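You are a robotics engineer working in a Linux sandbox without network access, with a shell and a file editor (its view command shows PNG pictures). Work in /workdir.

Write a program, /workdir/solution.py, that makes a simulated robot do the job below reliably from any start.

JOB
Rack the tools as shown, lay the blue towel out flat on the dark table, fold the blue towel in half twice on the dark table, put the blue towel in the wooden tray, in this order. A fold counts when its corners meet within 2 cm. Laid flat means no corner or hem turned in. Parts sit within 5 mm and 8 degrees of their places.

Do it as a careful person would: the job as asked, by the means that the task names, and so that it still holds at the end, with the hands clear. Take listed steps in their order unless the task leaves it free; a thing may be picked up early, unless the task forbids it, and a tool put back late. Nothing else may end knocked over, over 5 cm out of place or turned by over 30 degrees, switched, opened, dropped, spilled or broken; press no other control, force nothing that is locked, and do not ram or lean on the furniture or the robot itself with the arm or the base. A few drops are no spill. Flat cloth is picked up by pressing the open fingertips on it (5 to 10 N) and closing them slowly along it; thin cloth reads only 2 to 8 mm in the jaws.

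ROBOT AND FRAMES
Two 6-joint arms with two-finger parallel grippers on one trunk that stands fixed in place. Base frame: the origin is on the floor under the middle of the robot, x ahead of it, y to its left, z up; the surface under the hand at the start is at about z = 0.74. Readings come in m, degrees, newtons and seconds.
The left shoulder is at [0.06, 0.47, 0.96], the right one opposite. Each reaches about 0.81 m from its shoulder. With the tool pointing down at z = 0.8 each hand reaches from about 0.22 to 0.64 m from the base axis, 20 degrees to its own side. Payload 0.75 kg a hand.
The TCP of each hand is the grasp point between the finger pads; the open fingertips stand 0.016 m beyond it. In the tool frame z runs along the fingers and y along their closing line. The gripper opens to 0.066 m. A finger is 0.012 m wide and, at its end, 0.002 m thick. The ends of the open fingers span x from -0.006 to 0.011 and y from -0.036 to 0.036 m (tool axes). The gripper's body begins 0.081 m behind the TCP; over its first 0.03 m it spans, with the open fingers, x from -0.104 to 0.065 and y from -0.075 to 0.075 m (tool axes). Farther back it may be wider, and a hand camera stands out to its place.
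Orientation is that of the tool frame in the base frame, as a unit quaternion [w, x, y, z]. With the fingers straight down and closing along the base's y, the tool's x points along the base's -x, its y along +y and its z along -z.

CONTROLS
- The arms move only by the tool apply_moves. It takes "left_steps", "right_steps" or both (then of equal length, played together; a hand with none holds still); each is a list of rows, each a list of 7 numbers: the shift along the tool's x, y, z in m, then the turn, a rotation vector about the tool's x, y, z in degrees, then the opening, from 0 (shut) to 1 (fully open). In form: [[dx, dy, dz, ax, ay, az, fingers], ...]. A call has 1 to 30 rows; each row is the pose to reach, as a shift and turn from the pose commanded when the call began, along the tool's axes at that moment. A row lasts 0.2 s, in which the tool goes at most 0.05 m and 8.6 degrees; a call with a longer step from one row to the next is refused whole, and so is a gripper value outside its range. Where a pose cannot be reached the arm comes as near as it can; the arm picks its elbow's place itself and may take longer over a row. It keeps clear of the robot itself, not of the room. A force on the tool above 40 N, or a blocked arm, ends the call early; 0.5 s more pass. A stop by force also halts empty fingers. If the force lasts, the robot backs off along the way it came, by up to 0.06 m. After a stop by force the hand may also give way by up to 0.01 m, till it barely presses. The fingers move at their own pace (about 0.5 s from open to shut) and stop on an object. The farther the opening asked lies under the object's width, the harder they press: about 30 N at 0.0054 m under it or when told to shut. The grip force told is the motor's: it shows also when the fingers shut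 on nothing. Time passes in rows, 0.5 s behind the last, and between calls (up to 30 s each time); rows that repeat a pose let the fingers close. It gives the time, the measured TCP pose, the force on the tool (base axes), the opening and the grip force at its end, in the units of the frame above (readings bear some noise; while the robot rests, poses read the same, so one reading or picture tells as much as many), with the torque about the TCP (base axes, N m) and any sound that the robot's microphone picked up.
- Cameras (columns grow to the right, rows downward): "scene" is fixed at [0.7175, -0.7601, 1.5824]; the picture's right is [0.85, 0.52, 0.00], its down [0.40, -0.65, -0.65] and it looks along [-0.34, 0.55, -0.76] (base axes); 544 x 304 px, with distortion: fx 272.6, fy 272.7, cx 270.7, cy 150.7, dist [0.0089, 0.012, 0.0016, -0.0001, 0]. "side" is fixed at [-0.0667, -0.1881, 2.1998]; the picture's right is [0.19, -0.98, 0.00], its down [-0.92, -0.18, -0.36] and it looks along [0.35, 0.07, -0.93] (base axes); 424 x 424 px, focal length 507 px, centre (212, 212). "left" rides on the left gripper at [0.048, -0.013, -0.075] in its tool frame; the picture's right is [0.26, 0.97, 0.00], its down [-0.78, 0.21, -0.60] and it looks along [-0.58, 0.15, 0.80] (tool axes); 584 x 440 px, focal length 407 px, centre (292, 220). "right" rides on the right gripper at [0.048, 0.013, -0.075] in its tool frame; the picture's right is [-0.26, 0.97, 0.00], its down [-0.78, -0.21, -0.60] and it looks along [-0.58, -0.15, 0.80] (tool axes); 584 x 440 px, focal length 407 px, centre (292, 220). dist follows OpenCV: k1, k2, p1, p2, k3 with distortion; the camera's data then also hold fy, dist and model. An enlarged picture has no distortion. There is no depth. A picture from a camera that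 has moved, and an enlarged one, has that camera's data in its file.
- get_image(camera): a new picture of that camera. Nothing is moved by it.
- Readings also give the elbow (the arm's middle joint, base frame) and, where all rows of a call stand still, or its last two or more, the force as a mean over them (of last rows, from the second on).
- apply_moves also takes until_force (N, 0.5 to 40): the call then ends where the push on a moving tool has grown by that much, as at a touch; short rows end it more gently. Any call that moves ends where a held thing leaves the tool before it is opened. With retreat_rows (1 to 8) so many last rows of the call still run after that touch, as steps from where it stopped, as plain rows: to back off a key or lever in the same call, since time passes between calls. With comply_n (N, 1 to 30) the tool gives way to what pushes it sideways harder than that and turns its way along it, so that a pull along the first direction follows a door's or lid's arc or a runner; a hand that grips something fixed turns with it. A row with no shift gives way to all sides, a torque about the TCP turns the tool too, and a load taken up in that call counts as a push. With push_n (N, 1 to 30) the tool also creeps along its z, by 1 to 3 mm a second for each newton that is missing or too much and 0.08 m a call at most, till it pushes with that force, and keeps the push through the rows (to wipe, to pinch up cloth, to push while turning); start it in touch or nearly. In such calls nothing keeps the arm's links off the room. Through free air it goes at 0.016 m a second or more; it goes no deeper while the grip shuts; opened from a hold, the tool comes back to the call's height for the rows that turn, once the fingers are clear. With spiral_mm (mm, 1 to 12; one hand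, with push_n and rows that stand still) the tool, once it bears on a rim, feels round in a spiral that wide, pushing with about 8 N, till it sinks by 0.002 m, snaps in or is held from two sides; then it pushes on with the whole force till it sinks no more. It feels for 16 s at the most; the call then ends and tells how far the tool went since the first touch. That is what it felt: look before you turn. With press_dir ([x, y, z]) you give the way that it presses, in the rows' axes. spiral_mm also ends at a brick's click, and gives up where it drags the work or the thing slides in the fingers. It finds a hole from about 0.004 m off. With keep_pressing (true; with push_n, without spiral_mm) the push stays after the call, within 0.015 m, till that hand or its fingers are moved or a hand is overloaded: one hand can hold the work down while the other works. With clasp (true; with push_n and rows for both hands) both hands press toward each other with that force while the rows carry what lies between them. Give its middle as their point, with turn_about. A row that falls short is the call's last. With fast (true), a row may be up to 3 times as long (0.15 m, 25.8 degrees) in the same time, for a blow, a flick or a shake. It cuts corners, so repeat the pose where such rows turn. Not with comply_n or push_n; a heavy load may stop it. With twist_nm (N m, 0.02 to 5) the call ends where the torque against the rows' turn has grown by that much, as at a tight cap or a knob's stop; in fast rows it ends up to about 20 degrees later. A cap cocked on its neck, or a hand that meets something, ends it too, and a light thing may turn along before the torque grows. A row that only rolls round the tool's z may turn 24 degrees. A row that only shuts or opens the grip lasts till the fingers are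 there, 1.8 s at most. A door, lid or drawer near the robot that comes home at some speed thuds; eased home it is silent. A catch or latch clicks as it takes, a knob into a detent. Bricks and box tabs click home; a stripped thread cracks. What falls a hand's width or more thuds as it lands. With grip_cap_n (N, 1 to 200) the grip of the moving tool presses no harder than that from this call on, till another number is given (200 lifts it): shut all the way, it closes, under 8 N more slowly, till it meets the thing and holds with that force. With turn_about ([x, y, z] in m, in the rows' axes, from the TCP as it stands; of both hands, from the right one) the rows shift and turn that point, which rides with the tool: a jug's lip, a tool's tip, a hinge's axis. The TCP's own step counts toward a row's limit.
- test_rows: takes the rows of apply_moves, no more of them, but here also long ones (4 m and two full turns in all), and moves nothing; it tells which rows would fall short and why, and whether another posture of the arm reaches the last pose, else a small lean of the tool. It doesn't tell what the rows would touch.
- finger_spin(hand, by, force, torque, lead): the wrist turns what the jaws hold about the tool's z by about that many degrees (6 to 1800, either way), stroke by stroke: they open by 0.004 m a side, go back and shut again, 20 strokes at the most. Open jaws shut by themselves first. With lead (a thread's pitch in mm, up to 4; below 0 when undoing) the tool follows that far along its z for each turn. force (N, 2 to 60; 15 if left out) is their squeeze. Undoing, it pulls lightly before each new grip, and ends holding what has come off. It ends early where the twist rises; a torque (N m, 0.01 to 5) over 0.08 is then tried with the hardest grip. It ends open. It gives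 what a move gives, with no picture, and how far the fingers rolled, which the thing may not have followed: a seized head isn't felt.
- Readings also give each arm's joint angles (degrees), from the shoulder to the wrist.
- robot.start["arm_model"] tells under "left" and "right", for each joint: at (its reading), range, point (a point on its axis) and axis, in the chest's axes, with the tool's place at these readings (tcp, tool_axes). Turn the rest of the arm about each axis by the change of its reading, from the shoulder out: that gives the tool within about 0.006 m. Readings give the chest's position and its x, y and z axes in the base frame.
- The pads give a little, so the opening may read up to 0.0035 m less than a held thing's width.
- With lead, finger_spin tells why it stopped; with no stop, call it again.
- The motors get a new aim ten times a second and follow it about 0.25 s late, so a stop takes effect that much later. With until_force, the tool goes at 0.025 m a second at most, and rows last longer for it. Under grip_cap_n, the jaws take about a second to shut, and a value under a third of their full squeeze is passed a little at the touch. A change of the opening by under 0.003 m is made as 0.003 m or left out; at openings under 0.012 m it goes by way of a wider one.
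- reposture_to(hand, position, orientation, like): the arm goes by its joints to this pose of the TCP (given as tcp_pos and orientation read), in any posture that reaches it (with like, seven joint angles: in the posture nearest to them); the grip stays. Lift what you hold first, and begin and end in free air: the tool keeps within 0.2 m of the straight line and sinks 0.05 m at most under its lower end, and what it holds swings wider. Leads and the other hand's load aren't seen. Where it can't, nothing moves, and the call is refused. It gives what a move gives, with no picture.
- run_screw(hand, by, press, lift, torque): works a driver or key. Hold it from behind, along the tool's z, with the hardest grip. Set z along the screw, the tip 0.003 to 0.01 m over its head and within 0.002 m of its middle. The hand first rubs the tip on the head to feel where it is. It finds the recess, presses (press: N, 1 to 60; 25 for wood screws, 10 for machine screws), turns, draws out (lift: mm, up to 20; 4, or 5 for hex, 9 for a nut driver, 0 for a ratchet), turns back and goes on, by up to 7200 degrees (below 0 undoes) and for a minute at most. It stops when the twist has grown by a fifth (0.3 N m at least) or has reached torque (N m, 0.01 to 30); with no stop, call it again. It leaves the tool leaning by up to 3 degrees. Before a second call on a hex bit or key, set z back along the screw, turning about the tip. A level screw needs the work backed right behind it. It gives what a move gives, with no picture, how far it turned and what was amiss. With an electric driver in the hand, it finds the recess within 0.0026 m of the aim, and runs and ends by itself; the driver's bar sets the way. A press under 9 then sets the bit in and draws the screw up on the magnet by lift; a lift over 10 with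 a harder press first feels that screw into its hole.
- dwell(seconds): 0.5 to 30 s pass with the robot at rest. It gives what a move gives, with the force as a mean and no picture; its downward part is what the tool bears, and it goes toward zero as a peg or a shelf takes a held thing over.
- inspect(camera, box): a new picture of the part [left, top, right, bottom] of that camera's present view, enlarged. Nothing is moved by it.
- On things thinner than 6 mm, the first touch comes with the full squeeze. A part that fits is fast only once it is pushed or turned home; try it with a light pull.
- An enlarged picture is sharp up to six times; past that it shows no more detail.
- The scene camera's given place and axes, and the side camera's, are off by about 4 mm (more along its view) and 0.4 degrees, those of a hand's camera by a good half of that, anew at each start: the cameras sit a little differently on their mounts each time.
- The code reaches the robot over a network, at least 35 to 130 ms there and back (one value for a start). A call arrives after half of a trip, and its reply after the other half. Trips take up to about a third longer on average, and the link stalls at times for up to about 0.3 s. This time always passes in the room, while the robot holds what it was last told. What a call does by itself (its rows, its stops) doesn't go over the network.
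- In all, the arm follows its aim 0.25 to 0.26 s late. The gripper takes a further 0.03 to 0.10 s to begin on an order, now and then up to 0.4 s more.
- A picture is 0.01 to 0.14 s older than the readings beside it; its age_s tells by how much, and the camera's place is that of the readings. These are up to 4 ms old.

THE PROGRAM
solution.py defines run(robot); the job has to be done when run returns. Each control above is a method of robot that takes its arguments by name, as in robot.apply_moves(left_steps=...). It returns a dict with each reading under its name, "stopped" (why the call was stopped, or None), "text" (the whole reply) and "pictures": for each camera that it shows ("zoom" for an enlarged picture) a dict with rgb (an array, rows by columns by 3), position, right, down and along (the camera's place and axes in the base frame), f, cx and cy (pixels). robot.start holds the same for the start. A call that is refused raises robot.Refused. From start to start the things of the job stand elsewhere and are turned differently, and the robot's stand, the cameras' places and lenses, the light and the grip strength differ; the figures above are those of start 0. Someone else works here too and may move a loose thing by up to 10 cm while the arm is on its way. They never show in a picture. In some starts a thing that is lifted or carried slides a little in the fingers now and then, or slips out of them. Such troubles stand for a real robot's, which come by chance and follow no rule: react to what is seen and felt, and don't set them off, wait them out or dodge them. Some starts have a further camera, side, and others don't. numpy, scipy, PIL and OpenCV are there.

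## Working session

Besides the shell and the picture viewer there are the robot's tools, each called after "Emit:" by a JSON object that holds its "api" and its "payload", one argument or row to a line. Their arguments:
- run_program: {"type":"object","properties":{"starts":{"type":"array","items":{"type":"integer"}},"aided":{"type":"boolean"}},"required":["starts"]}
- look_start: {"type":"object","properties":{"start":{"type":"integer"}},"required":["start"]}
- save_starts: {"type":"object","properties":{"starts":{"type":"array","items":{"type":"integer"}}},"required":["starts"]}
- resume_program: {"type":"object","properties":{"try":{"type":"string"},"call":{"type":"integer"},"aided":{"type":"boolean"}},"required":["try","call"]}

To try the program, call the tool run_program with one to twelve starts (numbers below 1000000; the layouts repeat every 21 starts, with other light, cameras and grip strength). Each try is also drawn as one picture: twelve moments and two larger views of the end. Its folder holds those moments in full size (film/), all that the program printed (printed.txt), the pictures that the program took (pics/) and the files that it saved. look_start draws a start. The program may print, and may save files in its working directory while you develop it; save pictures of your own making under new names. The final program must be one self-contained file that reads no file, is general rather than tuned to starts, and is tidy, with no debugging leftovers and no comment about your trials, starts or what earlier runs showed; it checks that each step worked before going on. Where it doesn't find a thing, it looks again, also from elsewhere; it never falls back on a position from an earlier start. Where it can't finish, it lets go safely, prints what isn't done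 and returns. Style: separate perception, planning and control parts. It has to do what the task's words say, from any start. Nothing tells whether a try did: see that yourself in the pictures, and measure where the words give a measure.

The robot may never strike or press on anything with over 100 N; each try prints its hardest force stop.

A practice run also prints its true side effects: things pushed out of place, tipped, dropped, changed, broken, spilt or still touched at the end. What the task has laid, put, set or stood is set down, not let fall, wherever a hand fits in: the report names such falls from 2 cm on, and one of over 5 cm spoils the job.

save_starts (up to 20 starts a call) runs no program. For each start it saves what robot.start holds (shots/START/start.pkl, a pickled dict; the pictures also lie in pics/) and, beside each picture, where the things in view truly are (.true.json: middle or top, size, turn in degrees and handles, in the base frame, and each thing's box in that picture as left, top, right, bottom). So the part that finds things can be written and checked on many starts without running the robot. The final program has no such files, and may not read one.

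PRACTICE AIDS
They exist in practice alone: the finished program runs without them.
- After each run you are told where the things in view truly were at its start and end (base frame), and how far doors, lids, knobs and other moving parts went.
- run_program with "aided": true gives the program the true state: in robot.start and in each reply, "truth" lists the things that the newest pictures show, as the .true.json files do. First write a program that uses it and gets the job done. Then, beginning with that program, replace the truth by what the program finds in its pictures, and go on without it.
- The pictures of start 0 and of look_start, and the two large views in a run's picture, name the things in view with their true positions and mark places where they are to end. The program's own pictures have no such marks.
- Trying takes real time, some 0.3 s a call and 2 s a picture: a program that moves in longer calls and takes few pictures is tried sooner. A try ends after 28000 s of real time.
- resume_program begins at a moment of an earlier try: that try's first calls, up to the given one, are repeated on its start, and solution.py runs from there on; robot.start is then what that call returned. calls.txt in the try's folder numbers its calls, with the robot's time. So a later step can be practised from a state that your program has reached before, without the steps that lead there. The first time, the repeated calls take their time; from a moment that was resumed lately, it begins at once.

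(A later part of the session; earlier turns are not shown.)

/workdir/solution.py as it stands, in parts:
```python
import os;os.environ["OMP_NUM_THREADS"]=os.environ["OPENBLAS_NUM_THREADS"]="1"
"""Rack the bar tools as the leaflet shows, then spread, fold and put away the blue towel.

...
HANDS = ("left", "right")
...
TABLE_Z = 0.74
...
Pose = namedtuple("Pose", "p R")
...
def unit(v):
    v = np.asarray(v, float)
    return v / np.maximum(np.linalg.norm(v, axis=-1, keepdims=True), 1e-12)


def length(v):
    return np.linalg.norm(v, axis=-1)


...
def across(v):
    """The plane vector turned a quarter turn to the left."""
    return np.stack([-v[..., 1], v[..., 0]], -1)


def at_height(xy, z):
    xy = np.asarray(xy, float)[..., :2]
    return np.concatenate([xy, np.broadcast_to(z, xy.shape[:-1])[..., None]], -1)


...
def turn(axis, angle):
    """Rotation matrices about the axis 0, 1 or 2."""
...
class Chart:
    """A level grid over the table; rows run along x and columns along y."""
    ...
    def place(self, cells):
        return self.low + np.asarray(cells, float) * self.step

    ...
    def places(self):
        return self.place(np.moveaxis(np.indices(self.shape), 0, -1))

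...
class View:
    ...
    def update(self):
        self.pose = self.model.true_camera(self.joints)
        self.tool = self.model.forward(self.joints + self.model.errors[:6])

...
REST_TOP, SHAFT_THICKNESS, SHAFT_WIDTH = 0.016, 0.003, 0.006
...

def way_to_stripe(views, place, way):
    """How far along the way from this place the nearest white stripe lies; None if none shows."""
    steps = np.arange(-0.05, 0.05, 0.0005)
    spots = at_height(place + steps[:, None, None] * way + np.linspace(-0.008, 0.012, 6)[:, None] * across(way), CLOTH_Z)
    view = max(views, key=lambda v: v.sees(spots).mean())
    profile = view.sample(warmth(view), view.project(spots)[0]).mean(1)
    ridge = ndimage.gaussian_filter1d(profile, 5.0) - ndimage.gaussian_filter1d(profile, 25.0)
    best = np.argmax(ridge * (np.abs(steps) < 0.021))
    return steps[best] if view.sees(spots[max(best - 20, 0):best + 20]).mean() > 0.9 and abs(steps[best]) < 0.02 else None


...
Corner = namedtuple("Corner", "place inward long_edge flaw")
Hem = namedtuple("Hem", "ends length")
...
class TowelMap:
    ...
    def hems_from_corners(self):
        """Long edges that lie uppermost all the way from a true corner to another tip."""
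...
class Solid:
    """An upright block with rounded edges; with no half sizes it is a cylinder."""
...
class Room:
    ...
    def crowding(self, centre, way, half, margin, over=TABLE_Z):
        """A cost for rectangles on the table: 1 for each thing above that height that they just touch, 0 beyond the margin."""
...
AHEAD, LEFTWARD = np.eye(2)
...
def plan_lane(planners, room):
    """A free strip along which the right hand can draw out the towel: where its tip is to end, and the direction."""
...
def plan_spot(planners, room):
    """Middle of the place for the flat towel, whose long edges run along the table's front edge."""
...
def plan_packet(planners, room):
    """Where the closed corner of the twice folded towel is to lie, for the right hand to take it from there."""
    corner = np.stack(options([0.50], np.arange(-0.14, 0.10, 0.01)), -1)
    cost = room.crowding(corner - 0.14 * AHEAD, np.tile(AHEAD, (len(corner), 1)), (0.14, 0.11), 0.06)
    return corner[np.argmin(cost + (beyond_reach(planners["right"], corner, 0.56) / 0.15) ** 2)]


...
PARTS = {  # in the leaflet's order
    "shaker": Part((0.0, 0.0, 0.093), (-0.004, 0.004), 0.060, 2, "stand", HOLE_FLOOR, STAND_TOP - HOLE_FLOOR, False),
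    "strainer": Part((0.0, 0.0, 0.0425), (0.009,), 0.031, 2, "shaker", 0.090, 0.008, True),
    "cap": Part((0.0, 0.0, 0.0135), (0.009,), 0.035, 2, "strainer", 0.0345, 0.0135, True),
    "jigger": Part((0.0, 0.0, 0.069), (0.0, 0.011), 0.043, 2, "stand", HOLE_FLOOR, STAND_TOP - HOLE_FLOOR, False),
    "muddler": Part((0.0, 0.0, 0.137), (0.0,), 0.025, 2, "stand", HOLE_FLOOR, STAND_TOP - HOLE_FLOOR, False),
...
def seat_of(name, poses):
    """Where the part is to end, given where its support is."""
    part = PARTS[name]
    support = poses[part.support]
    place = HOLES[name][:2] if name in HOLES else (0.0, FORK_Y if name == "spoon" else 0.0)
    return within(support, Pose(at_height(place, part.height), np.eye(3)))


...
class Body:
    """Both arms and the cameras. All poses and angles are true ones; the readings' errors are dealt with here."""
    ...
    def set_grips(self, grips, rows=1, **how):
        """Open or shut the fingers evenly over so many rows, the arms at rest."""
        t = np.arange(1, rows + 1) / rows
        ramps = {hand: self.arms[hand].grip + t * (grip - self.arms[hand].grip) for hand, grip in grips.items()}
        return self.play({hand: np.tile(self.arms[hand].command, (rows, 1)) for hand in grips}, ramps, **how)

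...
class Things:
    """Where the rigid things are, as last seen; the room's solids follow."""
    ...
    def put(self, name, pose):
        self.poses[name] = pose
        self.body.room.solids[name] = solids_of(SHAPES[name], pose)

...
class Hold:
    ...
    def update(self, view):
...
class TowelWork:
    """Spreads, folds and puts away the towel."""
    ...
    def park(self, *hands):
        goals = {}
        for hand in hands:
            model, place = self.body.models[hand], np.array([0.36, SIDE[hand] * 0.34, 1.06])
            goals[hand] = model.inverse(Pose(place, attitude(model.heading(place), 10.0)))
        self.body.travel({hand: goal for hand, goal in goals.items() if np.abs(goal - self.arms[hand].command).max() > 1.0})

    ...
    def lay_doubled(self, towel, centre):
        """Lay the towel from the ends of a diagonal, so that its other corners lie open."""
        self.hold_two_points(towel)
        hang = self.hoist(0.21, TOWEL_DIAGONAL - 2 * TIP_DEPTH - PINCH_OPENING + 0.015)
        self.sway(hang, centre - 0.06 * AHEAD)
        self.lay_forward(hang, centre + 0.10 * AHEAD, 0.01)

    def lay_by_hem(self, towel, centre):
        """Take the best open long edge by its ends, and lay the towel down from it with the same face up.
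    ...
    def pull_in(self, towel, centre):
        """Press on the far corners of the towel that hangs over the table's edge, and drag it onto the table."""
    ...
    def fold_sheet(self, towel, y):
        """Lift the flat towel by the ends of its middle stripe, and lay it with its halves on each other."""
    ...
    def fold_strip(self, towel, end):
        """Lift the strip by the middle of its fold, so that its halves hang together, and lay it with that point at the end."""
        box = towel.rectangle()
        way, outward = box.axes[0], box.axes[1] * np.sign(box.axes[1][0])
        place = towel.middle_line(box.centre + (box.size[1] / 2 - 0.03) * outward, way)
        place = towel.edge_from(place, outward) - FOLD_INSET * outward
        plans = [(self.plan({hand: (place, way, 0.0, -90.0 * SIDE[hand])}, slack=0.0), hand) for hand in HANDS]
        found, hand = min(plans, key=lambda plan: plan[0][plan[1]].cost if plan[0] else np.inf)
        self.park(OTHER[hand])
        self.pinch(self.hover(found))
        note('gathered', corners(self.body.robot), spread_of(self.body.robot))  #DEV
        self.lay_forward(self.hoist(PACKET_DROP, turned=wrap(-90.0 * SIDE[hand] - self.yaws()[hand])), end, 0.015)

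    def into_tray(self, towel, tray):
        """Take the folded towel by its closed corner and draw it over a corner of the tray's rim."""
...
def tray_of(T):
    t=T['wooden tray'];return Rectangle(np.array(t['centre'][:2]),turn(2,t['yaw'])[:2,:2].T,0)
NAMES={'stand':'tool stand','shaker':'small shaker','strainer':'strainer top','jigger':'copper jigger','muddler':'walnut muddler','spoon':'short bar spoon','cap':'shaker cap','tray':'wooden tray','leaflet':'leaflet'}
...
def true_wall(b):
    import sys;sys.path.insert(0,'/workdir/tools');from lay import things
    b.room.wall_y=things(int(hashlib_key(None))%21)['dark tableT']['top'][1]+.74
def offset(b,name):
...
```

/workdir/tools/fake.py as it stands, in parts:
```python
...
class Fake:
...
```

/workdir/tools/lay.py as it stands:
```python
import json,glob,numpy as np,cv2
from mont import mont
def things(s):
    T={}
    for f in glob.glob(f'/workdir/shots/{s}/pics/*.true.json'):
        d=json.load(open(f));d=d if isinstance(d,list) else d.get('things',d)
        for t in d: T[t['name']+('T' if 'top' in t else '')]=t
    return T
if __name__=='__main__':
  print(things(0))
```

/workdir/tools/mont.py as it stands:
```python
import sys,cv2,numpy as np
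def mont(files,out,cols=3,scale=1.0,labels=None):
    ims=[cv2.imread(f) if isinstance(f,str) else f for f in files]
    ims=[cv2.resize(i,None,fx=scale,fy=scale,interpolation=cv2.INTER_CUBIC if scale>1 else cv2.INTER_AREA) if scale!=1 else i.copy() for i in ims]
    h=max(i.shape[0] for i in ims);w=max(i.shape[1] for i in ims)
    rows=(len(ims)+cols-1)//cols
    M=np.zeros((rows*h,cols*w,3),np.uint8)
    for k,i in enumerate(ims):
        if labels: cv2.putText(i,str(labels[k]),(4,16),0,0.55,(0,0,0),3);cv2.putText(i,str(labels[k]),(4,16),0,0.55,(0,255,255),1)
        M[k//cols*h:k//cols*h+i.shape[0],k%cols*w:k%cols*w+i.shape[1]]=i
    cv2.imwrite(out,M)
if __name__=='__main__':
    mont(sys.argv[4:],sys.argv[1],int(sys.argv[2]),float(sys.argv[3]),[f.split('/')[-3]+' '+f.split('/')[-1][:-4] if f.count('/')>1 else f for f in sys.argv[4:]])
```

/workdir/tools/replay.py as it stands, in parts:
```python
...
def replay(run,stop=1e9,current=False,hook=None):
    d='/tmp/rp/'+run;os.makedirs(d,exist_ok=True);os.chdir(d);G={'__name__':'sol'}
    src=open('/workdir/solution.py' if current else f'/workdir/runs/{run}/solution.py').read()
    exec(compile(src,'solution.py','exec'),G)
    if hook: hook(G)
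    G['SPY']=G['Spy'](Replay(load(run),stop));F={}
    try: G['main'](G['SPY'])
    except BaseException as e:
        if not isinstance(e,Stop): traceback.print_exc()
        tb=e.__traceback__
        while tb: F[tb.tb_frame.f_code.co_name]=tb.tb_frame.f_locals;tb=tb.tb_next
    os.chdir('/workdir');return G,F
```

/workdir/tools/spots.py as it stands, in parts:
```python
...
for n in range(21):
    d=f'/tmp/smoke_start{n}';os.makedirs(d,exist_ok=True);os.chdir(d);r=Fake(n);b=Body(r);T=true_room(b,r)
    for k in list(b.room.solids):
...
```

```bash
cd /workdir && sed -n 1,114p src/c_things.py | cut -c1-170; sed -n 1,96p src/i_rack_plan.py | cut -c1-170
```

```text
# ======================================================================================
# Perception: what the rigid things look like
# ======================================================================================

def line(a, b, spacing=0.005):
    """Points along a straight edge, each followed by the edge's direction."""
    a, b = np.array(a, float), np.array(b, float)
    count = max(int(length(b - a) / spacing), 1)
    return np.hstack([a + (np.arange(count)[:, None] + 0.5) / count * (b - a), np.tile(unit(b - a), (count, 1))])


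def oval(centre, radii, spacing=0.003):
    """Points round a level ellipse, each followed by its direction there."""
    spokes = direction(np.linspace(0.0, 360.0, max(int(2 * np.pi * np.mean(radii) / spacing), 12), endpoint=False))
    return np.hstack([centre + at_height(spokes * radii, 0.0), at_height(unit(across(spokes) * radii), 0.0)])


def frame(half, z, spacing=0.005):
    """The four edges of a level rectangle round the origin."""
    corners = at_height(np.array([[1, 1], [-1, 1], [-1, -1], [1, -1]]) * half, z)
    return np.vstack([line(a, b, spacing) for a, b in zip(corners, np.roll(corners, 1, 0))])


class Shape:
    """A thing's edges in its own frame, whose origin is under its middle on the table.

    It fills the blocks (x, y, half length, half width, rounding, height) and may stand at any yaw within the range.
    """

    def __init__(self, edges, blocks, yaws=(0.0, 360.0), red_spot=None):
        self.edges, self.blocks, self.yaws, self.red_spot = edges, blocks, yaws, red_spot
        self.level_edges = edges[np.abs(edges[:, 5]) < 1e-6]
        self.reach = length(edges[:, :2]).max()
        self.height = max(block[5] for block in blocks)

    def contour(self, eye):
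        return self.edges


class TurnedShape(Shape):
    """A thing that is round about its upright axis. Its profile (radius, height) runs from the foot upward."""

    def __init__(self, profile, lid_rings=()):
        self.profile = np.array(profile)
        rising = self.profile[:np.argmax(self.profile[:, 1]) + 1]
        self.levels = np.linspace(0.0, rising[-1, 1], 40)
        self.radii = np.interp(self.levels, rising[:, 1], rising[:, 0])
        self.radius, self.foot_radius = self.profile[:, 0].max(), self.profile[0, 0]
        self.normals = -across(unit(np.diff(self.profile, axis=0, prepend=[[0.0, 0.0]])))
        self.rings = [oval((0.0, 0.0, z), (r, r)) for r, z in self.profile[:-1]]
        self.lid = [oval((0.0, 0.0, rising[-1, 1]), (r, r)) for r in lid_rings]
        blocks = [(0.0, 0.0, 0.0, 0.0, r, z) for n, (r, z) in enumerate(rising) if r >= rising[n:, 0].max()]
        super().__init__(np.vstack(self.rings + self.lid), blocks, yaws=(0.0, 0.0))

    def radius_at(self, z):
        return np.interp(z, self.levels, self.radii)

    def contour(self, eye):
        """The outline and the sharp rims that show from this place."""
        parts = list(self.lid)
        for ring, start, end, before, normal in zip(self.rings, self.profile, self.profile[1:], self.normals, self.normals[1:]):
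            outward = ring[:, :2] @ eye[:2] / start[0] - start[0]
            facing = [n[0] * outward + n[1] * (eye[2] - start[1]) > 0 for n in (before, normal)]
            parts.append(ring[facing[0] | facing[1] if before @ normal < 0.75 else facing[0] != facing[1]])
            lever, grazing = normal[0] * length(eye[:2]), normal @ start - normal[1] * eye[2]
            if abs(grazing) < lever:
                for side in (-1.0, 1.0):
                    spoke = direction(bearing(eye) + side * np.degrees(np.arccos(grazing / lever)))
                    parts.append(line(at_height(start[0] * spoke, start[1]), at_height(end[0] * spoke, end[1]), 0.003))
        edges = np.vstack(parts)
        points = edges[:, None, :3]
        share = (self.levels - points[..., 2]) / (eye[2] - points[..., 2] + 1e-9)
        sights = points[..., :2] + share[..., None] * (eye[:2] - points[..., :2])
        return edges[~((share > 0.003) & (share < 1.0) & (length(sights) < self.radii - 0.0008) & (points[..., 2] < self.height)).any(1)]


class Slice:
    """What lies between two heights of a shape."""

    def __init__(self, shape, low, high):
        self.shape, self.low, self.high, self.yaws = shape, low, high, shape.yaws

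    def contour(self, eye):
        edges = self.shape.contour(eye)
        return edges[(self.low <= edges[:, 2]) & (edges[:, 2] <= self.high)]


STAND_HALF, STAND_TOP, HOLE_FLOOR = np.array([0.100, 0.048]), 0.032, 0.008
HOLES = {"shaker": (-0.062, 0.012, 0.0276), "jigger": (0.012, 0.012, 0.0202), "muddler": (0.072, 0.012, 0.0162)}
FORKS, FORK_Y, FORK_SADDLE, FORK_TOP = (-0.045, 0.035), -0.036, 0.044, 0.053
REST_TOP, SHAFT_THICKNESS, SHAFT_WIDTH = 0.016, 0.003, 0.006
SHAFT_Z = REST_TOP + SHAFT_THICKNESS / 2
KNOB = np.array([-0.086, 0.0, SHAFT_Z])

SHAPES = {
    "stand": Shape(np.vstack([frame(STAND_HALF, STAND_TOP)] + [oval((x, y, STAND_TOP), (r, r)) for x, y, r in HOLES.values()]),
                   [(0.0, 0.0, *STAND_HALF, 0.0, STAND_TOP)] + [(x, FORK_Y, 0.004, 0.010, 0.0, FORK_TOP) for x in FORKS]),
    "shaker": TurnedShape([(0.0244, 0.0), (0.0302, 0.098), (0.0288, 0.098), (0.0287, 0.096)]),
    "strainer": TurnedShape([(0.0317, 0.0), (0.0317, 0.011), (0.0282, 0.020), (0.023, 0.029), (0.0154, 0.0334), (0.0154, 0.048), (0.0, 0.048)],
                            lid_rings=(0.0083, 0.0112)),
    "jigger": TurnedShape([(0.0187, 0.0), (0.012, 0.031), (0.0218, 0.073), (0.0207, 0.073), (0.0203, 0.071)]),
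    "muddler": TurnedShape([(0.0141, 0.0009), (0.015, 0.003), (0.0147, 0.035), (0.0093, 0.084), (0.0126, 0.140), (0.0112, 0.147), (0.006, 0.152), (0.0, 0.152)]),
    "spoon": Shape(np.vstack([line((-0.079, y, REST_TOP + 0.0025), (0.061, y, REST_TOP + 0.0025)) for y in (-0.003, 0.003)]
                             + [oval(KNOB, (0.0076, 0.0058), 0.0015), oval((0.0775, 0.0, SHAFT_Z), (0.017, 0.012), 0.002)]),
                   [(0.0, 0.0, 0.094, 0.013, 0.0, 0.023)], red_spot=KNOB),
    "cap": TurnedShape([(0.0174, 0.0), (0.0174, 0.0185), (0.0151, 0.0228), (0.0, 0.0228)]),
    "leaflet": Shape(np.vstack([line((-0.21, y, z), (0.21, y, z), 0.01) for y, z in ((-0.096, 0.002), (0.0, 0.265))]
                               + [line((x, -0.096, 0.002), (x, 0.0, 0.265), 0.01) for x in (-0.21, 0.21)]),
                     [(0.0, 0.0, 0.215, 0.098 - 0.36 * z, 0.0, z + 0.033) for z in np.arange(8) * 0.033], yaws=(-150.0, -30.0)),
    "tray": Shape(np.vstack([frame((0.125, 0.100), 0.030, 0.008), frame((0.119, 0.094), 0.030, 0.008)]),
                  [(0.0, 0.0, 0.125, 0.100, 0.0, 0.030)], yaws=(0.0, 180.0)),
}


# ======================================================================================
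# Planning: taking and placing the tools
# ======================================================================================

# How a part is held: its pivot (own frame) lies on the tool's z, so far beyond the TCP, the first choice being the safer.
# It may turn about the free axis.
# It ends on its support, with its origin so high over that one's, after going down by the depth from where it first fits in.
Part = namedtuple("Part", "pivot beyond width free_axis support height depth clicks")
PARTS = {  # in the leaflet's order
    "shaker": Part((0.0, 0.0, 0.093), (-0.004, 0.004), 0.060, 2, "stand", HOLE_FLOOR, STAND_TOP - HOLE_FLOOR, False),
    "strainer": Part((0.0, 0.0, 0.0425), (0.009,), 0.031, 2, "shaker", 0.090, 0.008, True),
    "cap": Part((0.0, 0.0, 0.0135), (0.009,), 0.035, 2, "strainer", 0.0345, 0.0135, True),
    "jigger": Part((0.0, 0.0, 0.069), (0.0, 0.011), 0.043, 2, "stand", HOLE_FLOOR, STAND_TOP - HOLE_FLOOR, False),
    "muddler": Part((0.0, 0.0, 0.137), (0.0,), 0.025, 2, "stand", HOLE_FLOOR, STAND_TOP - HOLE_FLOOR, False),
    "spoon": Part((0.004, 0.0, SHAFT_Z), (0.011,), SHAFT_WIDTH, 0, "stand", FORK_SADDLE - REST_TOP, FORK_TOP - FORK_SADDLE, False),
}
STACK = ("stand", "shaker", "strainer", "cap")
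HOVER = 0.045
PICK_SPARE = 0.009  # between each open finger and the part
IMPOSSIBLE = 1000.0  # a cost

Move = namedtuple("Move", "hand held spin cost")


def seat_of(name, poses):
    """Where the part is to end, given where its support is."""
    part = PARTS[name]
    support = poses[part.support]
    place = HOLES[name][:2] if name in HOLES else (0.0, FORK_Y if name == "spoon" else 0.0)
    return within(support, Pose(at_height(place, part.height), np.eye(3)))


def opening_for(name, spare):
    return min(PARTS[name].width + 2 * spare, MAX_OPENING)


def tool_for(name, pose, held, spin):
    """The tool pose at which the part, held so, has this pose but for the spin about its free axis."""
    part = PARTS[name]
    R = pose.R @ turn(part.free_axis, spin) @ held.R.T
    return Pose(pose.p + pose.R @ part.pivot - R @ (held.p + held.R @ part.pivot), R)


def load_of(name, held):
    """Balls in the tool frame that cover the held part."""
    shape = SHAPES[name]
    if PARTS[name].free_axis == 2:
        balls = np.array([(0.0, 0.0, z, shape.radius_at(z) + 0.003) for z in np.linspace(0.008, shape.height - 0.008, 6)])
    else:
        balls = np.array([(x, 0.0, SHAFT_Z, 0.012) for x in np.linspace(-0.085, 0.085, 9)])
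    return np.column_stack([held.p + balls[:, :3] @ held.R.T, balls[:, 3]])


def ways_to_hold(name):
    """Poses that the part may have in the tool frame, each with a cost."""
    part = PARTS[name]
    for (rank, beyond), tilt, flip in product(enumerate(part.beyond), np.arange(-24.0, 55.0, 6.0), (0.0,) if part.free_axis == 2 else (0.0, 180.0)):
        R = attitude(flip, tilt).T
        yield Pose(beyond * UP - R @ part.pivot, R), abs(tilt) / 20 + 2.0 * rank


def best_spin(planner, name, pose, held, spare):
    """The spin at which the hand has most room and ease at the pose and over it, and its cost."""
    spins = np.arange(-180.0, 180.0, 7.5) if PARTS[name].free_axis == 2 else np.arange(-15.0, 16.0, 3.0)
    tools = tool_for(name, pose, held, spins)
    heights = np.linspace(0.0, HOVER + 0.005, 3)[:, None, None]
    q, ease = planner.usable(Pose(tools.p + heights * UP, np.broadcast_to(tools.R, (3,) + tools.R.shape)))
    gap = planner.clearance(q, opening_for(name, spare), below(name), touch_table=True, other=False, loaded=False).min(0)
    ease, bend = ease.min(0), planner.model.bend(q).min(0)
    cost = (np.maximum(0.018 - gap, 0.0) / 0.008) ** 2 + (np.maximum(50.0 - bend, 0.0) / 15) ** 2
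    cost += 0.15 * np.maximum(12.0 - ease, 0.0) + np.abs(q[0, :, 5]) / 200 + (spins / 10) ** 2 * (PARTS[name].free_axis != 2)
    lack = np.maximum(1000.0 * (0.002 - gap), -ease)
    cost += np.where(lack > 0.0, IMPOSSIBLE * (1.0 + lack), 0.0)
    return spins[np.argmin(cost)], cost.min()


def below(name):
    """The part and what it is stacked on: the hand comes close to these by design."""
    return STACK[1:STACK.index(name) + 1] if name in STACK else (name,)


def placing_spin(planner, name, seat, held):
    return best_spin(planner, name, seat, held, 0.005)


def plan_move(planners, name, start, seat):
    """The best way for one hand to bring the part from its start to the seat; None if there is none."""
    moves = []
    for (hand, planner), (held, cost) in product(planners.items(), ways_to_hold(name)):
        placing = placing_spin(planner, name, seat, held)[1]
        if placing < IMPOSSIBLE:
            spin, picking = best_spin(planner, name, start, held, PICK_SPARE)
            moves.append(Move(hand, held, spin, cost + placing + picking))
    return min((move for move in moves if move.cost < IMPOSSIBLE), key=lambda move: move.cost, default=None)
```

```bash
cd /workdir && cat src/q_rack.py | cut -c1-190
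```

```text
# ======================================================================================
# Control: racking the tools
# ======================================================================================

# Shifts from a seat's estimated place at which a part is tried, one after the other.
SEAT_SEARCH = 0.0025 * direction(np.arange(6) * 144.0)


class Hold:
    """A part in a hand. Its pose in the tool frame follows the changes that the hand's pictures show."""

    def __init__(self, name, hand, held, origin, view):
        self.name, self.hand, self.held, self.origin = name, hand, held, origin
        self.shape, self.pivot = SHAPES[name], PARTS[name].pivot
        self.seen = align_held(self.shape, held, self.pivot, view, 0.0015)

    def update(self, view):
        before = self.seen.pose
        unmoved = fit_of(self.shape, within(view.tool, before), [view])
        starts = [(0.0, 0.001)] + [(drop, 0.003) for drop in (0.0, 0.007, 0.014, 0.021) if unmoved < 0.75 * self.seen.fit]
        found = max((align_held(self.shape, Pose(before.p - drop * view.tool.R[2], before.R), self.pivot, view, slide) for drop, slide in starts),
                    key=lambda found: found.fit)
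        self.log = '%.2f %.2f %.2f' % (self.seen.fit, unmoved, found.fit)  #DEV
        if found.fit > max(unmoved + 0.12, 0.7 * self.seen.fit):
            R = found.pose.R @ before.R.T
            self.held, self.seen = within(Pose(found.pose.p - R @ before.p, R), self.held), found


class Racking:
    """Brings the parts to their seats one by one."""

    def __init__(self, body, things):
        self.body, self.arms, self.planners = body, body.arms, body.planners
        self.things, self.poses = things, things.poses
        self.racked = []
        self.rests = {hand: arm.command for hand, arm in self.arms.items()}
        self.worker = self.watch_box = None

    def check_grip(self, hand, name):
        if not 0.55 * PARTS[name].width < self.arms[hand].width < PARTS[name].width + 0.006:
            raise Slip

    def hover(self, hand, tool, opening):
        self.body.travel({hand: self.body.models[hand].inverse(tool)}, hold=2, grips={hand: opening}, gap=0.02,
                         opening=max(opening, self.arms[hand].width))

    def rise(self, hand, height):
        """Go plumb up, as far as the joints allow of this height."""
        arm = self.arms[hand]
        ease = arm.model.ease(arm.model.straight(arm.joints, raised(arm.pose, height)))
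        self.body.steer(hand, raised(arm.pose, height * np.cumprod(ease[1:] > min(ease[0], 0.0) - 1.0).mean()))

    def sight(self, name, view, shift):
        """Note the standing thing's place afresh from this view."""
        found = align_standing(SHAPES[name], self.poses[name], [view], shift)
        note('sight', name, round(found.fit, 2), (found.pose.p - self.poses[name].p) * 1e3)  #DEV
        if found.fit < LEAST_FIT[name]:
            raise Slip
        self.things.put(name, found.pose)

    def look_past(self, hold, update=True):
        """A view from the hand, with its part marked as blocking it; first see how that lies in the fingers now."""
        self.check_grip(hold.hand, hold.name)
        view = self.body.look(hold.hand)
        if update and PARTS[hold.name].free_axis == 2:
            was = hold.held  #DEV
            hold.update(view)
            now = hold.held; note('held', hold.log, *(() if now is was else (((now.p + now.R @ hold.pivot - was.p - was.R @ hold.pivot) * 1e3).round(1), to_rotvec(now.R @ was.R.T).round(1), 
        self.planners[hold.hand].load = load_of(hold.name, hold.held)
        view.hide(outline_of(hold.shape, within(view.tool, hold.held)), 3)
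        return view

    def pick(self, name, move):
        """Take the part from where it stands, and lift it."""
        hand, part, arm = move.hand, PARTS[name], self.arms[move.hand]

        def grasp():
            return tool_for(name, self.poses[name], move.held, move.spin)

        self.hover(hand, raised(grasp(), HOVER + 0.01), opening_for(name, PICK_SPARE))
        self.sight(name, self.body.look(hand), 0.004)
        entry = TIP_LENGTH - (move.held.p + move.held.R @ part.pivot)[2] + SHAPES[name].height - part.pivot[2] + 0.002
        self.body.steer(hand, raised(grasp(), entry + 0.016))
        self.sight(name, self.body.look(hand), 0.002)
        self.body.home_in(hand, raised(grasp(), entry), (arm.width - part.width) / 4)
        if self.body.sink(hand, grasp(), 4.5)[0] > 0.004:
            self.rise(hand, HOVER)
            raise Slip
        self.body.set_grips({hand: part.width + 0.002}, grip_cap_n=NO_CAP)
        self.body.set_grips({hand: 0.0})
        self.check_grip(hand, name)
        held = relative(arm.pose, self.poses[name])
        hold = Hold(name, hand, Pose(held.p - [0.0, (held.p + held.R @ part.pivot)[1], 0.0], held.R), self.poses[name], self.body.look(hand))
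        note('gripped %.4f fit %.2f' % (arm.width, hold.seen.fit), ((hold.seen.pose.p + hold.seen.pose.R @ part.pivot - hold.held.p - hold.held.R @ part.pivot) * 1e3).round(1), told(self.bod
        self.things.forget(name)
        if name == "spoon":
            self.body.room.solids.setdefault("spoon rest", [Solid(hold.origin.p, TABLE_Z + REST_TOP, (0.05, 0.016), bearing(hold.origin.R[:, 0]))])
        self.rise(hand, HOVER)
        self.look_past(hold)
        return hold

    def move_stand(self, pose):
        """Note a new place of the stand, with what is in it."""
        before = self.poses["stand"]
        for name in ["stand"] + self.racked:
            self.things.put(name, within(pose, relative(before, self.poses[name])))

    def follow_stand(self, view):
        """Note the stand's place afresh if the view shows it clearly. Returns False if it is plainly not there."""
        for name in self.racked:
            view.hide(outline_of(SHAPES[name], self.poses[name]), 3)
        shown = view.sees(outline_of(SHAPES["stand"], self.poses["stand"])).sum()
        found = align_standing(SHAPES["stand"], self.poses["stand"], [view], 0.0012)
        note('stand %.2f %d' % (found.fit, shown), ((found.pose.p - self.poses['stand'].p) * 1e3).round(1), told(self.body, 'stand', found.pose))  #DEV
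        if found.fit > 0.6 and shown > 15:
            self.move_stand(found.pose)
        return found.fit > 0.3 or shown < 60

    def find_stand(self):
        """Look for the stand round its last place."""
        group = {name: self.poses[name] for name in ["stand"] + self.racked}
        for name in self.racked:
            self.things.forget(name)
        found = self.things.relocate("stand", group["stand"].p, 0.16 * bool(self.racked)) and self.poses["stand"]
        self.poses.update(group)
        self.move_stand(found or group["stand"])

    def side_view(self, name):
        """An enlarged view of the part's seat from the idle hand; None if that cannot see it."""
        hand, rim = OTHER[self.worker], raised(seat_of(name, self.poses), PARTS[name].depth).p
        if self.watch_box is None:
            view = self.things.view_of(rim, 0.26, 55.0, hands=[hand], subject=below(name) + ("stand",))
            if view is None:
                return None
            self.watch_box = view.box_round(rim + 0.01 * UP, 0.06)
        view = self.body.look(hand, self.watch_box)
        for other in set(self.racked) - set(below(name)):
            if length((self.poses[other].p - view.pose.p)[:2]) < length((rim - view.pose.p)[:2]):
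                view.hide(outline_of(SHAPES[other], self.poses[other]), 3)
        return view

    def back_off(self, hold, on_rim):
        """Lift a part that does not go in. Returns whether it was seen how far off it stood, and its hold put right by that."""
        name, arm, part = hold.name, self.arms[hold.hand], PARTS[hold.name]
        tool, touching = arm.pose, on_rim and part.free_axis == 2 and self.side_view(name)
        seat = seat_of(name, self.poses)
        self.rise(hold.hand, seat.p[2] + part.depth + 0.033 - within(tool, hold.held).p[2])
        self.look_past(hold)
        if not touching:
            return False
        clear = self.side_view(name)
        clear.hide(outline_of(hold.shape, within(arm.pose, hold.held)), 6)
        support = align_end(SHAPES[part.support], self.poses[part.support], clear, top=True)
        skew = seat_of(name, {part.support: support.pose}).p - seat.p
        expected = within(tool, hold.held)
        hide_edges_of(touching, clear)
        foot = align_end(hold.shape, Pose(at_height(expected.p + skew, seat.p[2] + part.depth), expected.R), touching, top=False)
        note('SIDE %.2f %.2f' % (support.fit, foot.fit), 'skew', (skew * 1e3).round(1), 'off', ((foot.pose.p - skew - seat.p) * 1e3).round(1), 'was', ((expected.p - seat.p) * 1e3).round(1)) 
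        if min(support.fit, foot.fit) < 0.28:
            return False
        hold.held = relative(tool, Pose(foot.pose.p - skew, expected.R))
        return True

    def insert(self, hold):
        """Bring the held part over its seat, and down into it. Returns whether it has gone home."""
        name, hand, part = hold.name, hold.hand, PARTS[hold.name]

        def home(shift=(0.0, 0.0)):
            seat = seat_of(name, self.poses)
            return tool_for(name, Pose(seat.p + at_height(shift, 0.0), seat.R), hold.held, spin)

        for _ in range(3):
            spin = placing_spin(self.planners[hand], name, seat_of(name, self.poses), hold.held)[0]
            self.hover(hand, raised(home(), part.depth + 0.033), 0.0)
            if self.follow_stand(self.look_past(hold)):
                break
            self.find_stand()
        self.body.steer(hand, raised(home(), part.depth + 0.018))
        self.follow_stand(self.look_past(hold, update=False))
        seen, self.watch_box = True, None
        for count, shift in enumerate(SEAT_SEARCH):
            shift = shift * (0.3 if seen else 1.0) * (count > seen)
            if VAR.get('skew') and not count: shift = np.array(VAR['skew'])  #DEV
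            self.body.home_in(hand, raised(home(shift), part.depth), 0.0008)
            self.check_grip(hand, name)
            self.body.look(hand); note('above', offset(self.body, name))  #DEV
            left, click = self.body.sink(hand, home(shift), 4.0 + 3.0 * count * part.clicks + 2.0 * (part.free_axis != 2), 0.01)
            if part.clicks and not click and left < 0.6 * part.depth:
                left, click = self.body.sink(hand, home(shift), min(18.0 + 5.0 * count, 28.0), 0.008)
            self.body.look(hand); note('in %.1f' % (left * 1e3), click, offset(self.body, name))  #DEV
            if click or (not part.clicks and left < 0.45 * min(part.depth, 0.011)):
                return True
            seen = self.back_off(hold, abs(left - part.depth) < 0.005)
        return False

    def put_back(self, hold, pose, spin):
        """Stand the held part where it was taken from."""
        tool = tool_for(hold.name, pose, hold.held, spin)
        self.hover(hold.hand, raised(tool, HOVER), 0.0)
        self.body.steer(hold.hand, raised(tool, 0.008))
        self.body.sink(hold.hand, tool, 3.0, 0.02)
        self.body.set_grips({hold.hand: PARTS[hold.name].width + 0.003}, 4)
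        self.let_go(hold.hand, hold.name)

    def stand_back(self, hand):
        if np.abs(self.arms[hand].command - self.rests[hand]).max() > 2.0:
            self.body.travel({hand: self.rests[hand]})

    def let_go(self, hand, name):
        self.planners[hand].load = np.zeros((0, 4))
        self.body.set_grips({hand: opening_for(name, 0.005)})
        self.rise(hand, HOVER + 0.01)

    def is_seated(self, name, hand):
        """Whether the part shows at its seat, from where the hand is or else from a better place."""
        self.things.put(name, seat_of(name, self.poses))
        self.racked.append(name)
        for pitch in (None, 10.0, 25.0)[PARTS[name].free_axis != 2:]:
            view = self.body.look(hand) if pitch is None else self.things.view_of(self.poses[name].p, 0.24, pitch)
            if view is None:
                continue
            shown = Slice(SHAPES[name], TABLE_Z + STAND_TOP - self.poses[name].p[2], 1.0)
            found = align_standing(shown, self.poses[name], [view], 0.002)
            if pitch is not None:
                self.follow_stand(view)
            off = found.pose.p - seat_of(name, self.poses).p
            note('check %.2f' % found.fit, (off @ self.poses['stand'].R * 1e3).round(1), told(self.body, name, found.pose), 'SEAT', seated(self.body, name))  #DEV
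            if found.fit > 0.8 * LEAST_FIT[name] and length(off) < 0.006:
                self.things.put(name, found.pose)
                return True
        self.racked.remove(name)
        return False

    def try_move(self, name, move):
        """Whether the part is in its seat after this move."""
        note('== RACK', name, move.hand, move.spin, round(move.cost, 1), 'tilt %.0f' % np.degrees(np.arccos(-move.held.R[2, 2])))  #DEV
        self.worker = move.hand
        self.stand_back(OTHER[move.hand])
        try:
            hold = self.pick(name, move)
            if self.insert(hold):
                self.let_go(move.hand, name)
                return self.is_seated(name, move.hand)
            self.stand_back(OTHER[move.hand])
            self.put_back(hold, hold.origin, move.spin)
        except Slip:
            note('SLIP', traceback.format_exc().split('\n')[-5].strip(), self.arms[move.hand].width, self.body.robot.truth.get(NAMES[name]))  #DEV
            self.planners[move.hand].load = np.zeros((0, 4))
        return False

    def rack(self, name):
        """Bring the part to its seat."""
        for _ in range(5):
            if name not in self.poses and self.things.search([name], []):
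                raise Trouble("the %s is not found" % name)
            move = plan_move(self.planners, name, self.poses[name], seat_of(name, self.poses))
            if move and self.try_move(name, move):
                return
            self.things.relocate(name, self.poses[name].p if name in self.poses else self.arms[move.hand].pose.p)
        raise Trouble("the %s cannot be brought to its place" % name)
```

```bash
cd /workdir && cat > tools/csmoke.py <<'E'
import sys,os,time,traceback
from fake import Fake
from lay import things
import numpy as np
src=open('/workdir/solution.py').read()
for n in map(int,sys.argv[1:]) if len(sys.argv)>1 else range(21):
    d=f'/tmp/smoke_start{n}';os.makedirs(d,exist_ok=True);os.chdir(d)
    g={'__name__':'sol'};exec(compile(src,'solution.py','exec'),g);globals().update({k:v for k,v in g.items() if k not in ('__name__','sys','os','src','n')})
    g['corners']=g['spread_of']=lambda r:'';g['way_to_stripe']=lambda *a:None
    class Syn(TowelMap):
        def __init__(s,c,size,ang):
            s.chart=chart=Chart((0.20,-0.90),(1.0,0.55),0.0015);P=chart.places();s.ax=turn(2,ang)[:2,:2].T;L=(P-c)@s.ax.T;s.views=[]
            s.mask=(np.abs(L)<np.array(size)/2).all(-1)&(P[...,0]>.258);s.seen=np.ones(chart.shape,bool);s.whiteness=((L[...,1]%.044)<.01)*1.*s.mask
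            s.area=s.mask.sum()*chart.step**2;s.found=True;s.outline=chart.place(max(cv2.findContours(s.mask.astype(np.uint8),cv2.RETR_EXTERNAL,cv2.CHAIN_APPROX_NONE)[0],key=len)[:,0,::-1]);s.centre=P[s.mask].mean(0)
        def stripes_near(s,p): return s.ax[0]
    F=Fake(n);b=Body(F);T=things(n%21);T.update(things(n%21+21) if n%21<19 else {});X=Things(b);b.room.wall_y=T['dark tableT']['top'][1]+.74
    for k in ('stand','tray','leaflet'):
        t=T.get(NAMES[k])
        if t and 'yaw' in t: X.put(k,Pose(at_height(t['centre'],TABLE_Z),turn(2,t['yaw'])))
    for k in PARTS: X.put(k,seat_of(k,X.poses))
    if 'spoon rest' in T: t=T['spoon rest'];b.room.solids['spoon rest']=[Solid(t['centre'],TABLE_Z+REST_TOP,(.05,.016),t['yaw'])]
    W=TowelWork(b,None);c=plan_spot(b.planners,b.room);pk=plan_packet(b.planners,b.room);out=[n,c.round(3),'crowd %.2f'%b.room.crowding(c[None],AHEAD[None],np.array([.1325,.1825]),.02)[0],pk.round(2)];S=(.365,.265)
    def far():
        m=Syn(c,S,90);H=[h for h in m.hems_from_corners() if h.ends[0].place[0]>c[0]];m.hems_from_corners=lambda:H;m.hems_on_outline=lambda:[];return W.lay_by_hem(m,c)
    def wing(sg):
        m=Syn(c,S,90);a=np.array([.31,c[1]-sg*.07]);e=np.array([.52,c[1]+sg*.2]);w=unit(e-a);i=across(w)*-sg
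        m.hems_from_corners=lambda:[Hem([Corner(a,unit(w+i),w,.5),Corner(e,unit(-w*.5-sg*LEFTWARD),-w,2.)],length(e-a))];m.hems_on_outline=lambda:[];return W.lay_by_hem(m,c)
    def dbl():
        tip,way=plan_lane(b.planners,b.room);W.trailing_corner=lambda t,w:Corner(tip+.01*way,way,way,.5);W.lay_doubled(Syn(np.array(T['blue towel']['centre'][:2]),(.17,.14),20),c)
    def tray(sg): W.into_tray(Syn(pk-[.113,0],(.19,.14),36*sg),tray_of(T))
    for name,f in (('dbl',dbl),('w+',lambda:wing(1)),('w-',lambda:wing(-1)),('near',lambda:W.lay_by_hem(Syn(c,S,90),c)),('far',far),('pull',lambda:W.pull_in(Syn(c-[.11,0],S,90),c)),('f1',lambda:W.fold_sheet(Syn(c,S,90),c[1])),
                   ('f2',lambda:W.fold_strip(Syn(np.array([.37,c[1]]),(.37,.14),90),pk)),('t+',lambda:tray(1)),('t-',lambda:tray(-1))):
        t=F.t
        try: W.park(*HANDS);r=f();out.append('%s %.0f%s'%(name,F.t-t,' FALSE' if r is False else ''))
        except Exception as e:
            out.append('%s %r@%s'%(name,e,[x.name for x in traceback.extract_tb(e.__traceback__)][-3:]));b.set_grips(dict.fromkeys(HANDS,.06))
            if not isinstance(e,(Slip,Trouble)): traceback.print_exc()
    print(*out,[l.split()[1] for l in open('o.txt') if l.startswith(' way')],flush=True)
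E
cd tools; (python3 csmoke.py 0 1 2 3 4 5 6 7 8 9 10 > /tmp/a.txt 2>&1 &) ; time python3 csmoke.py 11 12 13 14 15 16 17 18 19 20 > /tmp/b.txt 2>&1; sleep 20; cat /tmp/a.txt /tmp/b.txt | sed -E "s/([0-9])\.[0-9]{6,}/\1/g" | cut -c1-260 | head -70
```

```text
0 [ 0.41 -0.09] crowd 0.00 [ 0.5  -0.14] dbl 81 w+ 33 w- 31 near 32 far 32 pull 16 f1 30 f2 33 t+ 35 t- 32 ['56', '-52']
1 [ 0.41 -0.06] crowd 1.95 [ 0.5  -0.07] dbl 82 w+ 33 w- 31 near 32 far 32 pull 16 f1 29 f2 34 t+ 35 t- 32 ['52', '-127']
2 [ 0.41  -0.095] crowd 0.00 [ 0.5  -0.14] dbl 67 w+ 31 w- 31 near 32 far 32 pull 16 f1 30 f2 33 t+ 35 t- 32 ['58', '-50']
3 [0.41 0.05] crowd 0.48 [0.5  0.02] dbl 81 w+ 33 w- 30 near 32 far 32 pull 16 f1 29 f2 34 t+ 36 t- 32 ['53', '-126']
4 [0.41 0.06] crowd 0.00 [0.5  0.01] dbl 81 w+ 33 w- 31 near 32 far 32 pull 16 f1 29 f2 34 t+ 35 t- 32 ['54', '-125']
5 [ 0.41 -0.02] crowd 0.00 [ 0.5  -0.08] dbl 82 w+ 33 w- 30 near 32 far 32 pull 15 f1 29 f2 34 t+ 35 t- 32 ['57', '-51']
UNEASY left -3 [ 42.6279  70.9648  29.4396  19.4217  64.1569 -53.5221]
UNEASY left -3 [ 42.6279  70.9648  29.4396  19.4217  64.1569 -53.5221]
UNEASY left -5 [ 42.6279  65.8415  23.5256  18.0828  74.6124 -49.7362]
UNEASY left -7 [ 42.6279  66.0409  21.5991  17.944   76.2548 -49.1844]
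6 [0.41 0.05] crowd 0.00 [ 0.5  -0.02] dbl 81 w+ 33 w- 30 near 32 far 32 pull 16 f1 29 f2 33 t+ 35 t- 32 ['50', '-129']
7 [ 0.41 -0.07] crowd 0.07 [ 0.5 -0.1] dbl 83 w+ 33 w- 31 near 32 far 32 pull 16 f1 29 f2 33 t+ 35 t- 31 ['50', '-129']
UNEASY left -5 [ 42.6166  72.0571  29.2112  25.165   59.9177 -56.5178]
UNEASY left -5 [ 42.6166  72.0571  29.2112  25.165   59.9177 -56.5178]
UNEASY left -5 [ 42.6166  72.0571  29.2112  25.165   59.9177 -56.5178]
UNEASY left -6 [ 42.6166  65.7931  22.9718  22.8515  71.3492 -50.942 ]
8 [0.41  0.015] crowd 0.00 [ 0.5  -0.04] dbl 82 w+ 33 w- 30 near 32 far 32 pull 15 f1 29 f2 34 t+ 35 t- 32 ['57', '-122']
9 [ 0.41  -0.115] crowd 0.00 [ 0.5  -0.14] dbl 81 w+ 33 w- 31 near 3 FALSE far 0 FALSE pull 13 f1 30 f2 34 t+ 35 t- 32 ['58', '-50']
UNEASY left -3 [ 41.9731  70.1933  35.341   32.9505  53.4582 -63.0699]
UNEASY left -3 [ 41.9731  70.1933  35.341   32.9505  53.4582 -63.0699]
UNEASY left -3 [ 41.9731  70.1933  35.341   32.9505  53.4582 -63.0699]
10 [0.41  0.015] crowd 0.00 [ 0.5  -0.05] dbl 82 w+ 33 w- 30 near 32 far 32 pull 15 f1 29 f2 34 t+ 35 t- 32 ['52', '-127']
11 [ 0.41  -0.105] crowd 0.24 [ 0.5  -0.13] dbl 67 w+ 31 w- 31 near 32 far 32 pull 16 f1 30 f2 33 t+ 35 t- 32 ['53', '-55']
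12 [ 0.41 -0.05] crowd 0.00 [ 0.5  -0.14] dbl 82 w+ 33 w- 31 near 32 far 32 pull 16 f1 29 f2 34 t+ 35 t- 32 ['53', '-55']
13 [ 0.41 -0.11] crowd 0.17 [ 0.5  -0.14] dbl 81 w+ 33 w- 31 near 3 FALSE far 0 FALSE pull 13 f1 30 f2 34 t+ 35 t- 32 ['51', '-57']
14 [0.41  0.095] crowd 0.00 [0.5  0.05] dbl 81 w+ 33 w- 31 near 32 far 32 pull 16 f1 30 f2 33 t+ Slip()@['tray', 'into_tray', 'hover'] t- Slip()@['tray', 'into_tray', 'hover'] []
15 [0.41 0.  ] crowd 0.08 [ 0.5  -0.03] dbl 82 w+ 33 w- 30 near 32 far 32 pull 15 f1 29 f2 34 t+ 35 t- 32 ['57', '-122']
16 [ 0.41 -0.09] crowd 0.00 [ 0.5  -0.14] dbl 81 w+ 33 w- 31 near 32 far 32 pull 16 f1 30 f2 33 t+ 35 t- 32 ['52', '-56']
17 [0.41 0.  ] crowd 0.00 [ 0.5  -0.06] dbl 82 w+ 33 w- 30 near 32 far 32 pull 15 f1 29 f2 34 t+ 35 t- 31 ['49', '-130']
18 [ 0.41 -0.01] crowd 0.00 [ 0.5  -0.07] dbl 82 w+ 33 w- 30 near 32 far 32 pull 15 f1 29 f2 34 t+ 35 t- 32 ['54', '-125']
19 [ 0.41  -0.065] crowd 0.00 [ 0.5  -0.14] dbl 81 w+ 33 w- 31 near 30 far 32 pull 16 f1 29 f2 33 t+ 35 t- 32 ['56', '-52']
UNEASY left -4 [ 43.678   71.8433  34.7066  37.8184  46.1009 -61.449 ]
UNEASY left -4 [ 43.678   71.8433  34.7066  37.8184  46.1009 -61.449 ]
UNEASY left -4 [ 43.678   71.8433  34.7066  37.8184  46.1009 -61.449 ]
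20 [0.41 0.01] crowd 0.00 [ 0.5  -0.08] dbl 82 w+ 33 w- 30 near 32 far 32 pull 15 f1 29 f2 34 t+ 35 t- 31 ['51', '-128']
real	0m36.569s
user	0m35.709s
sys	0m0.338s
```

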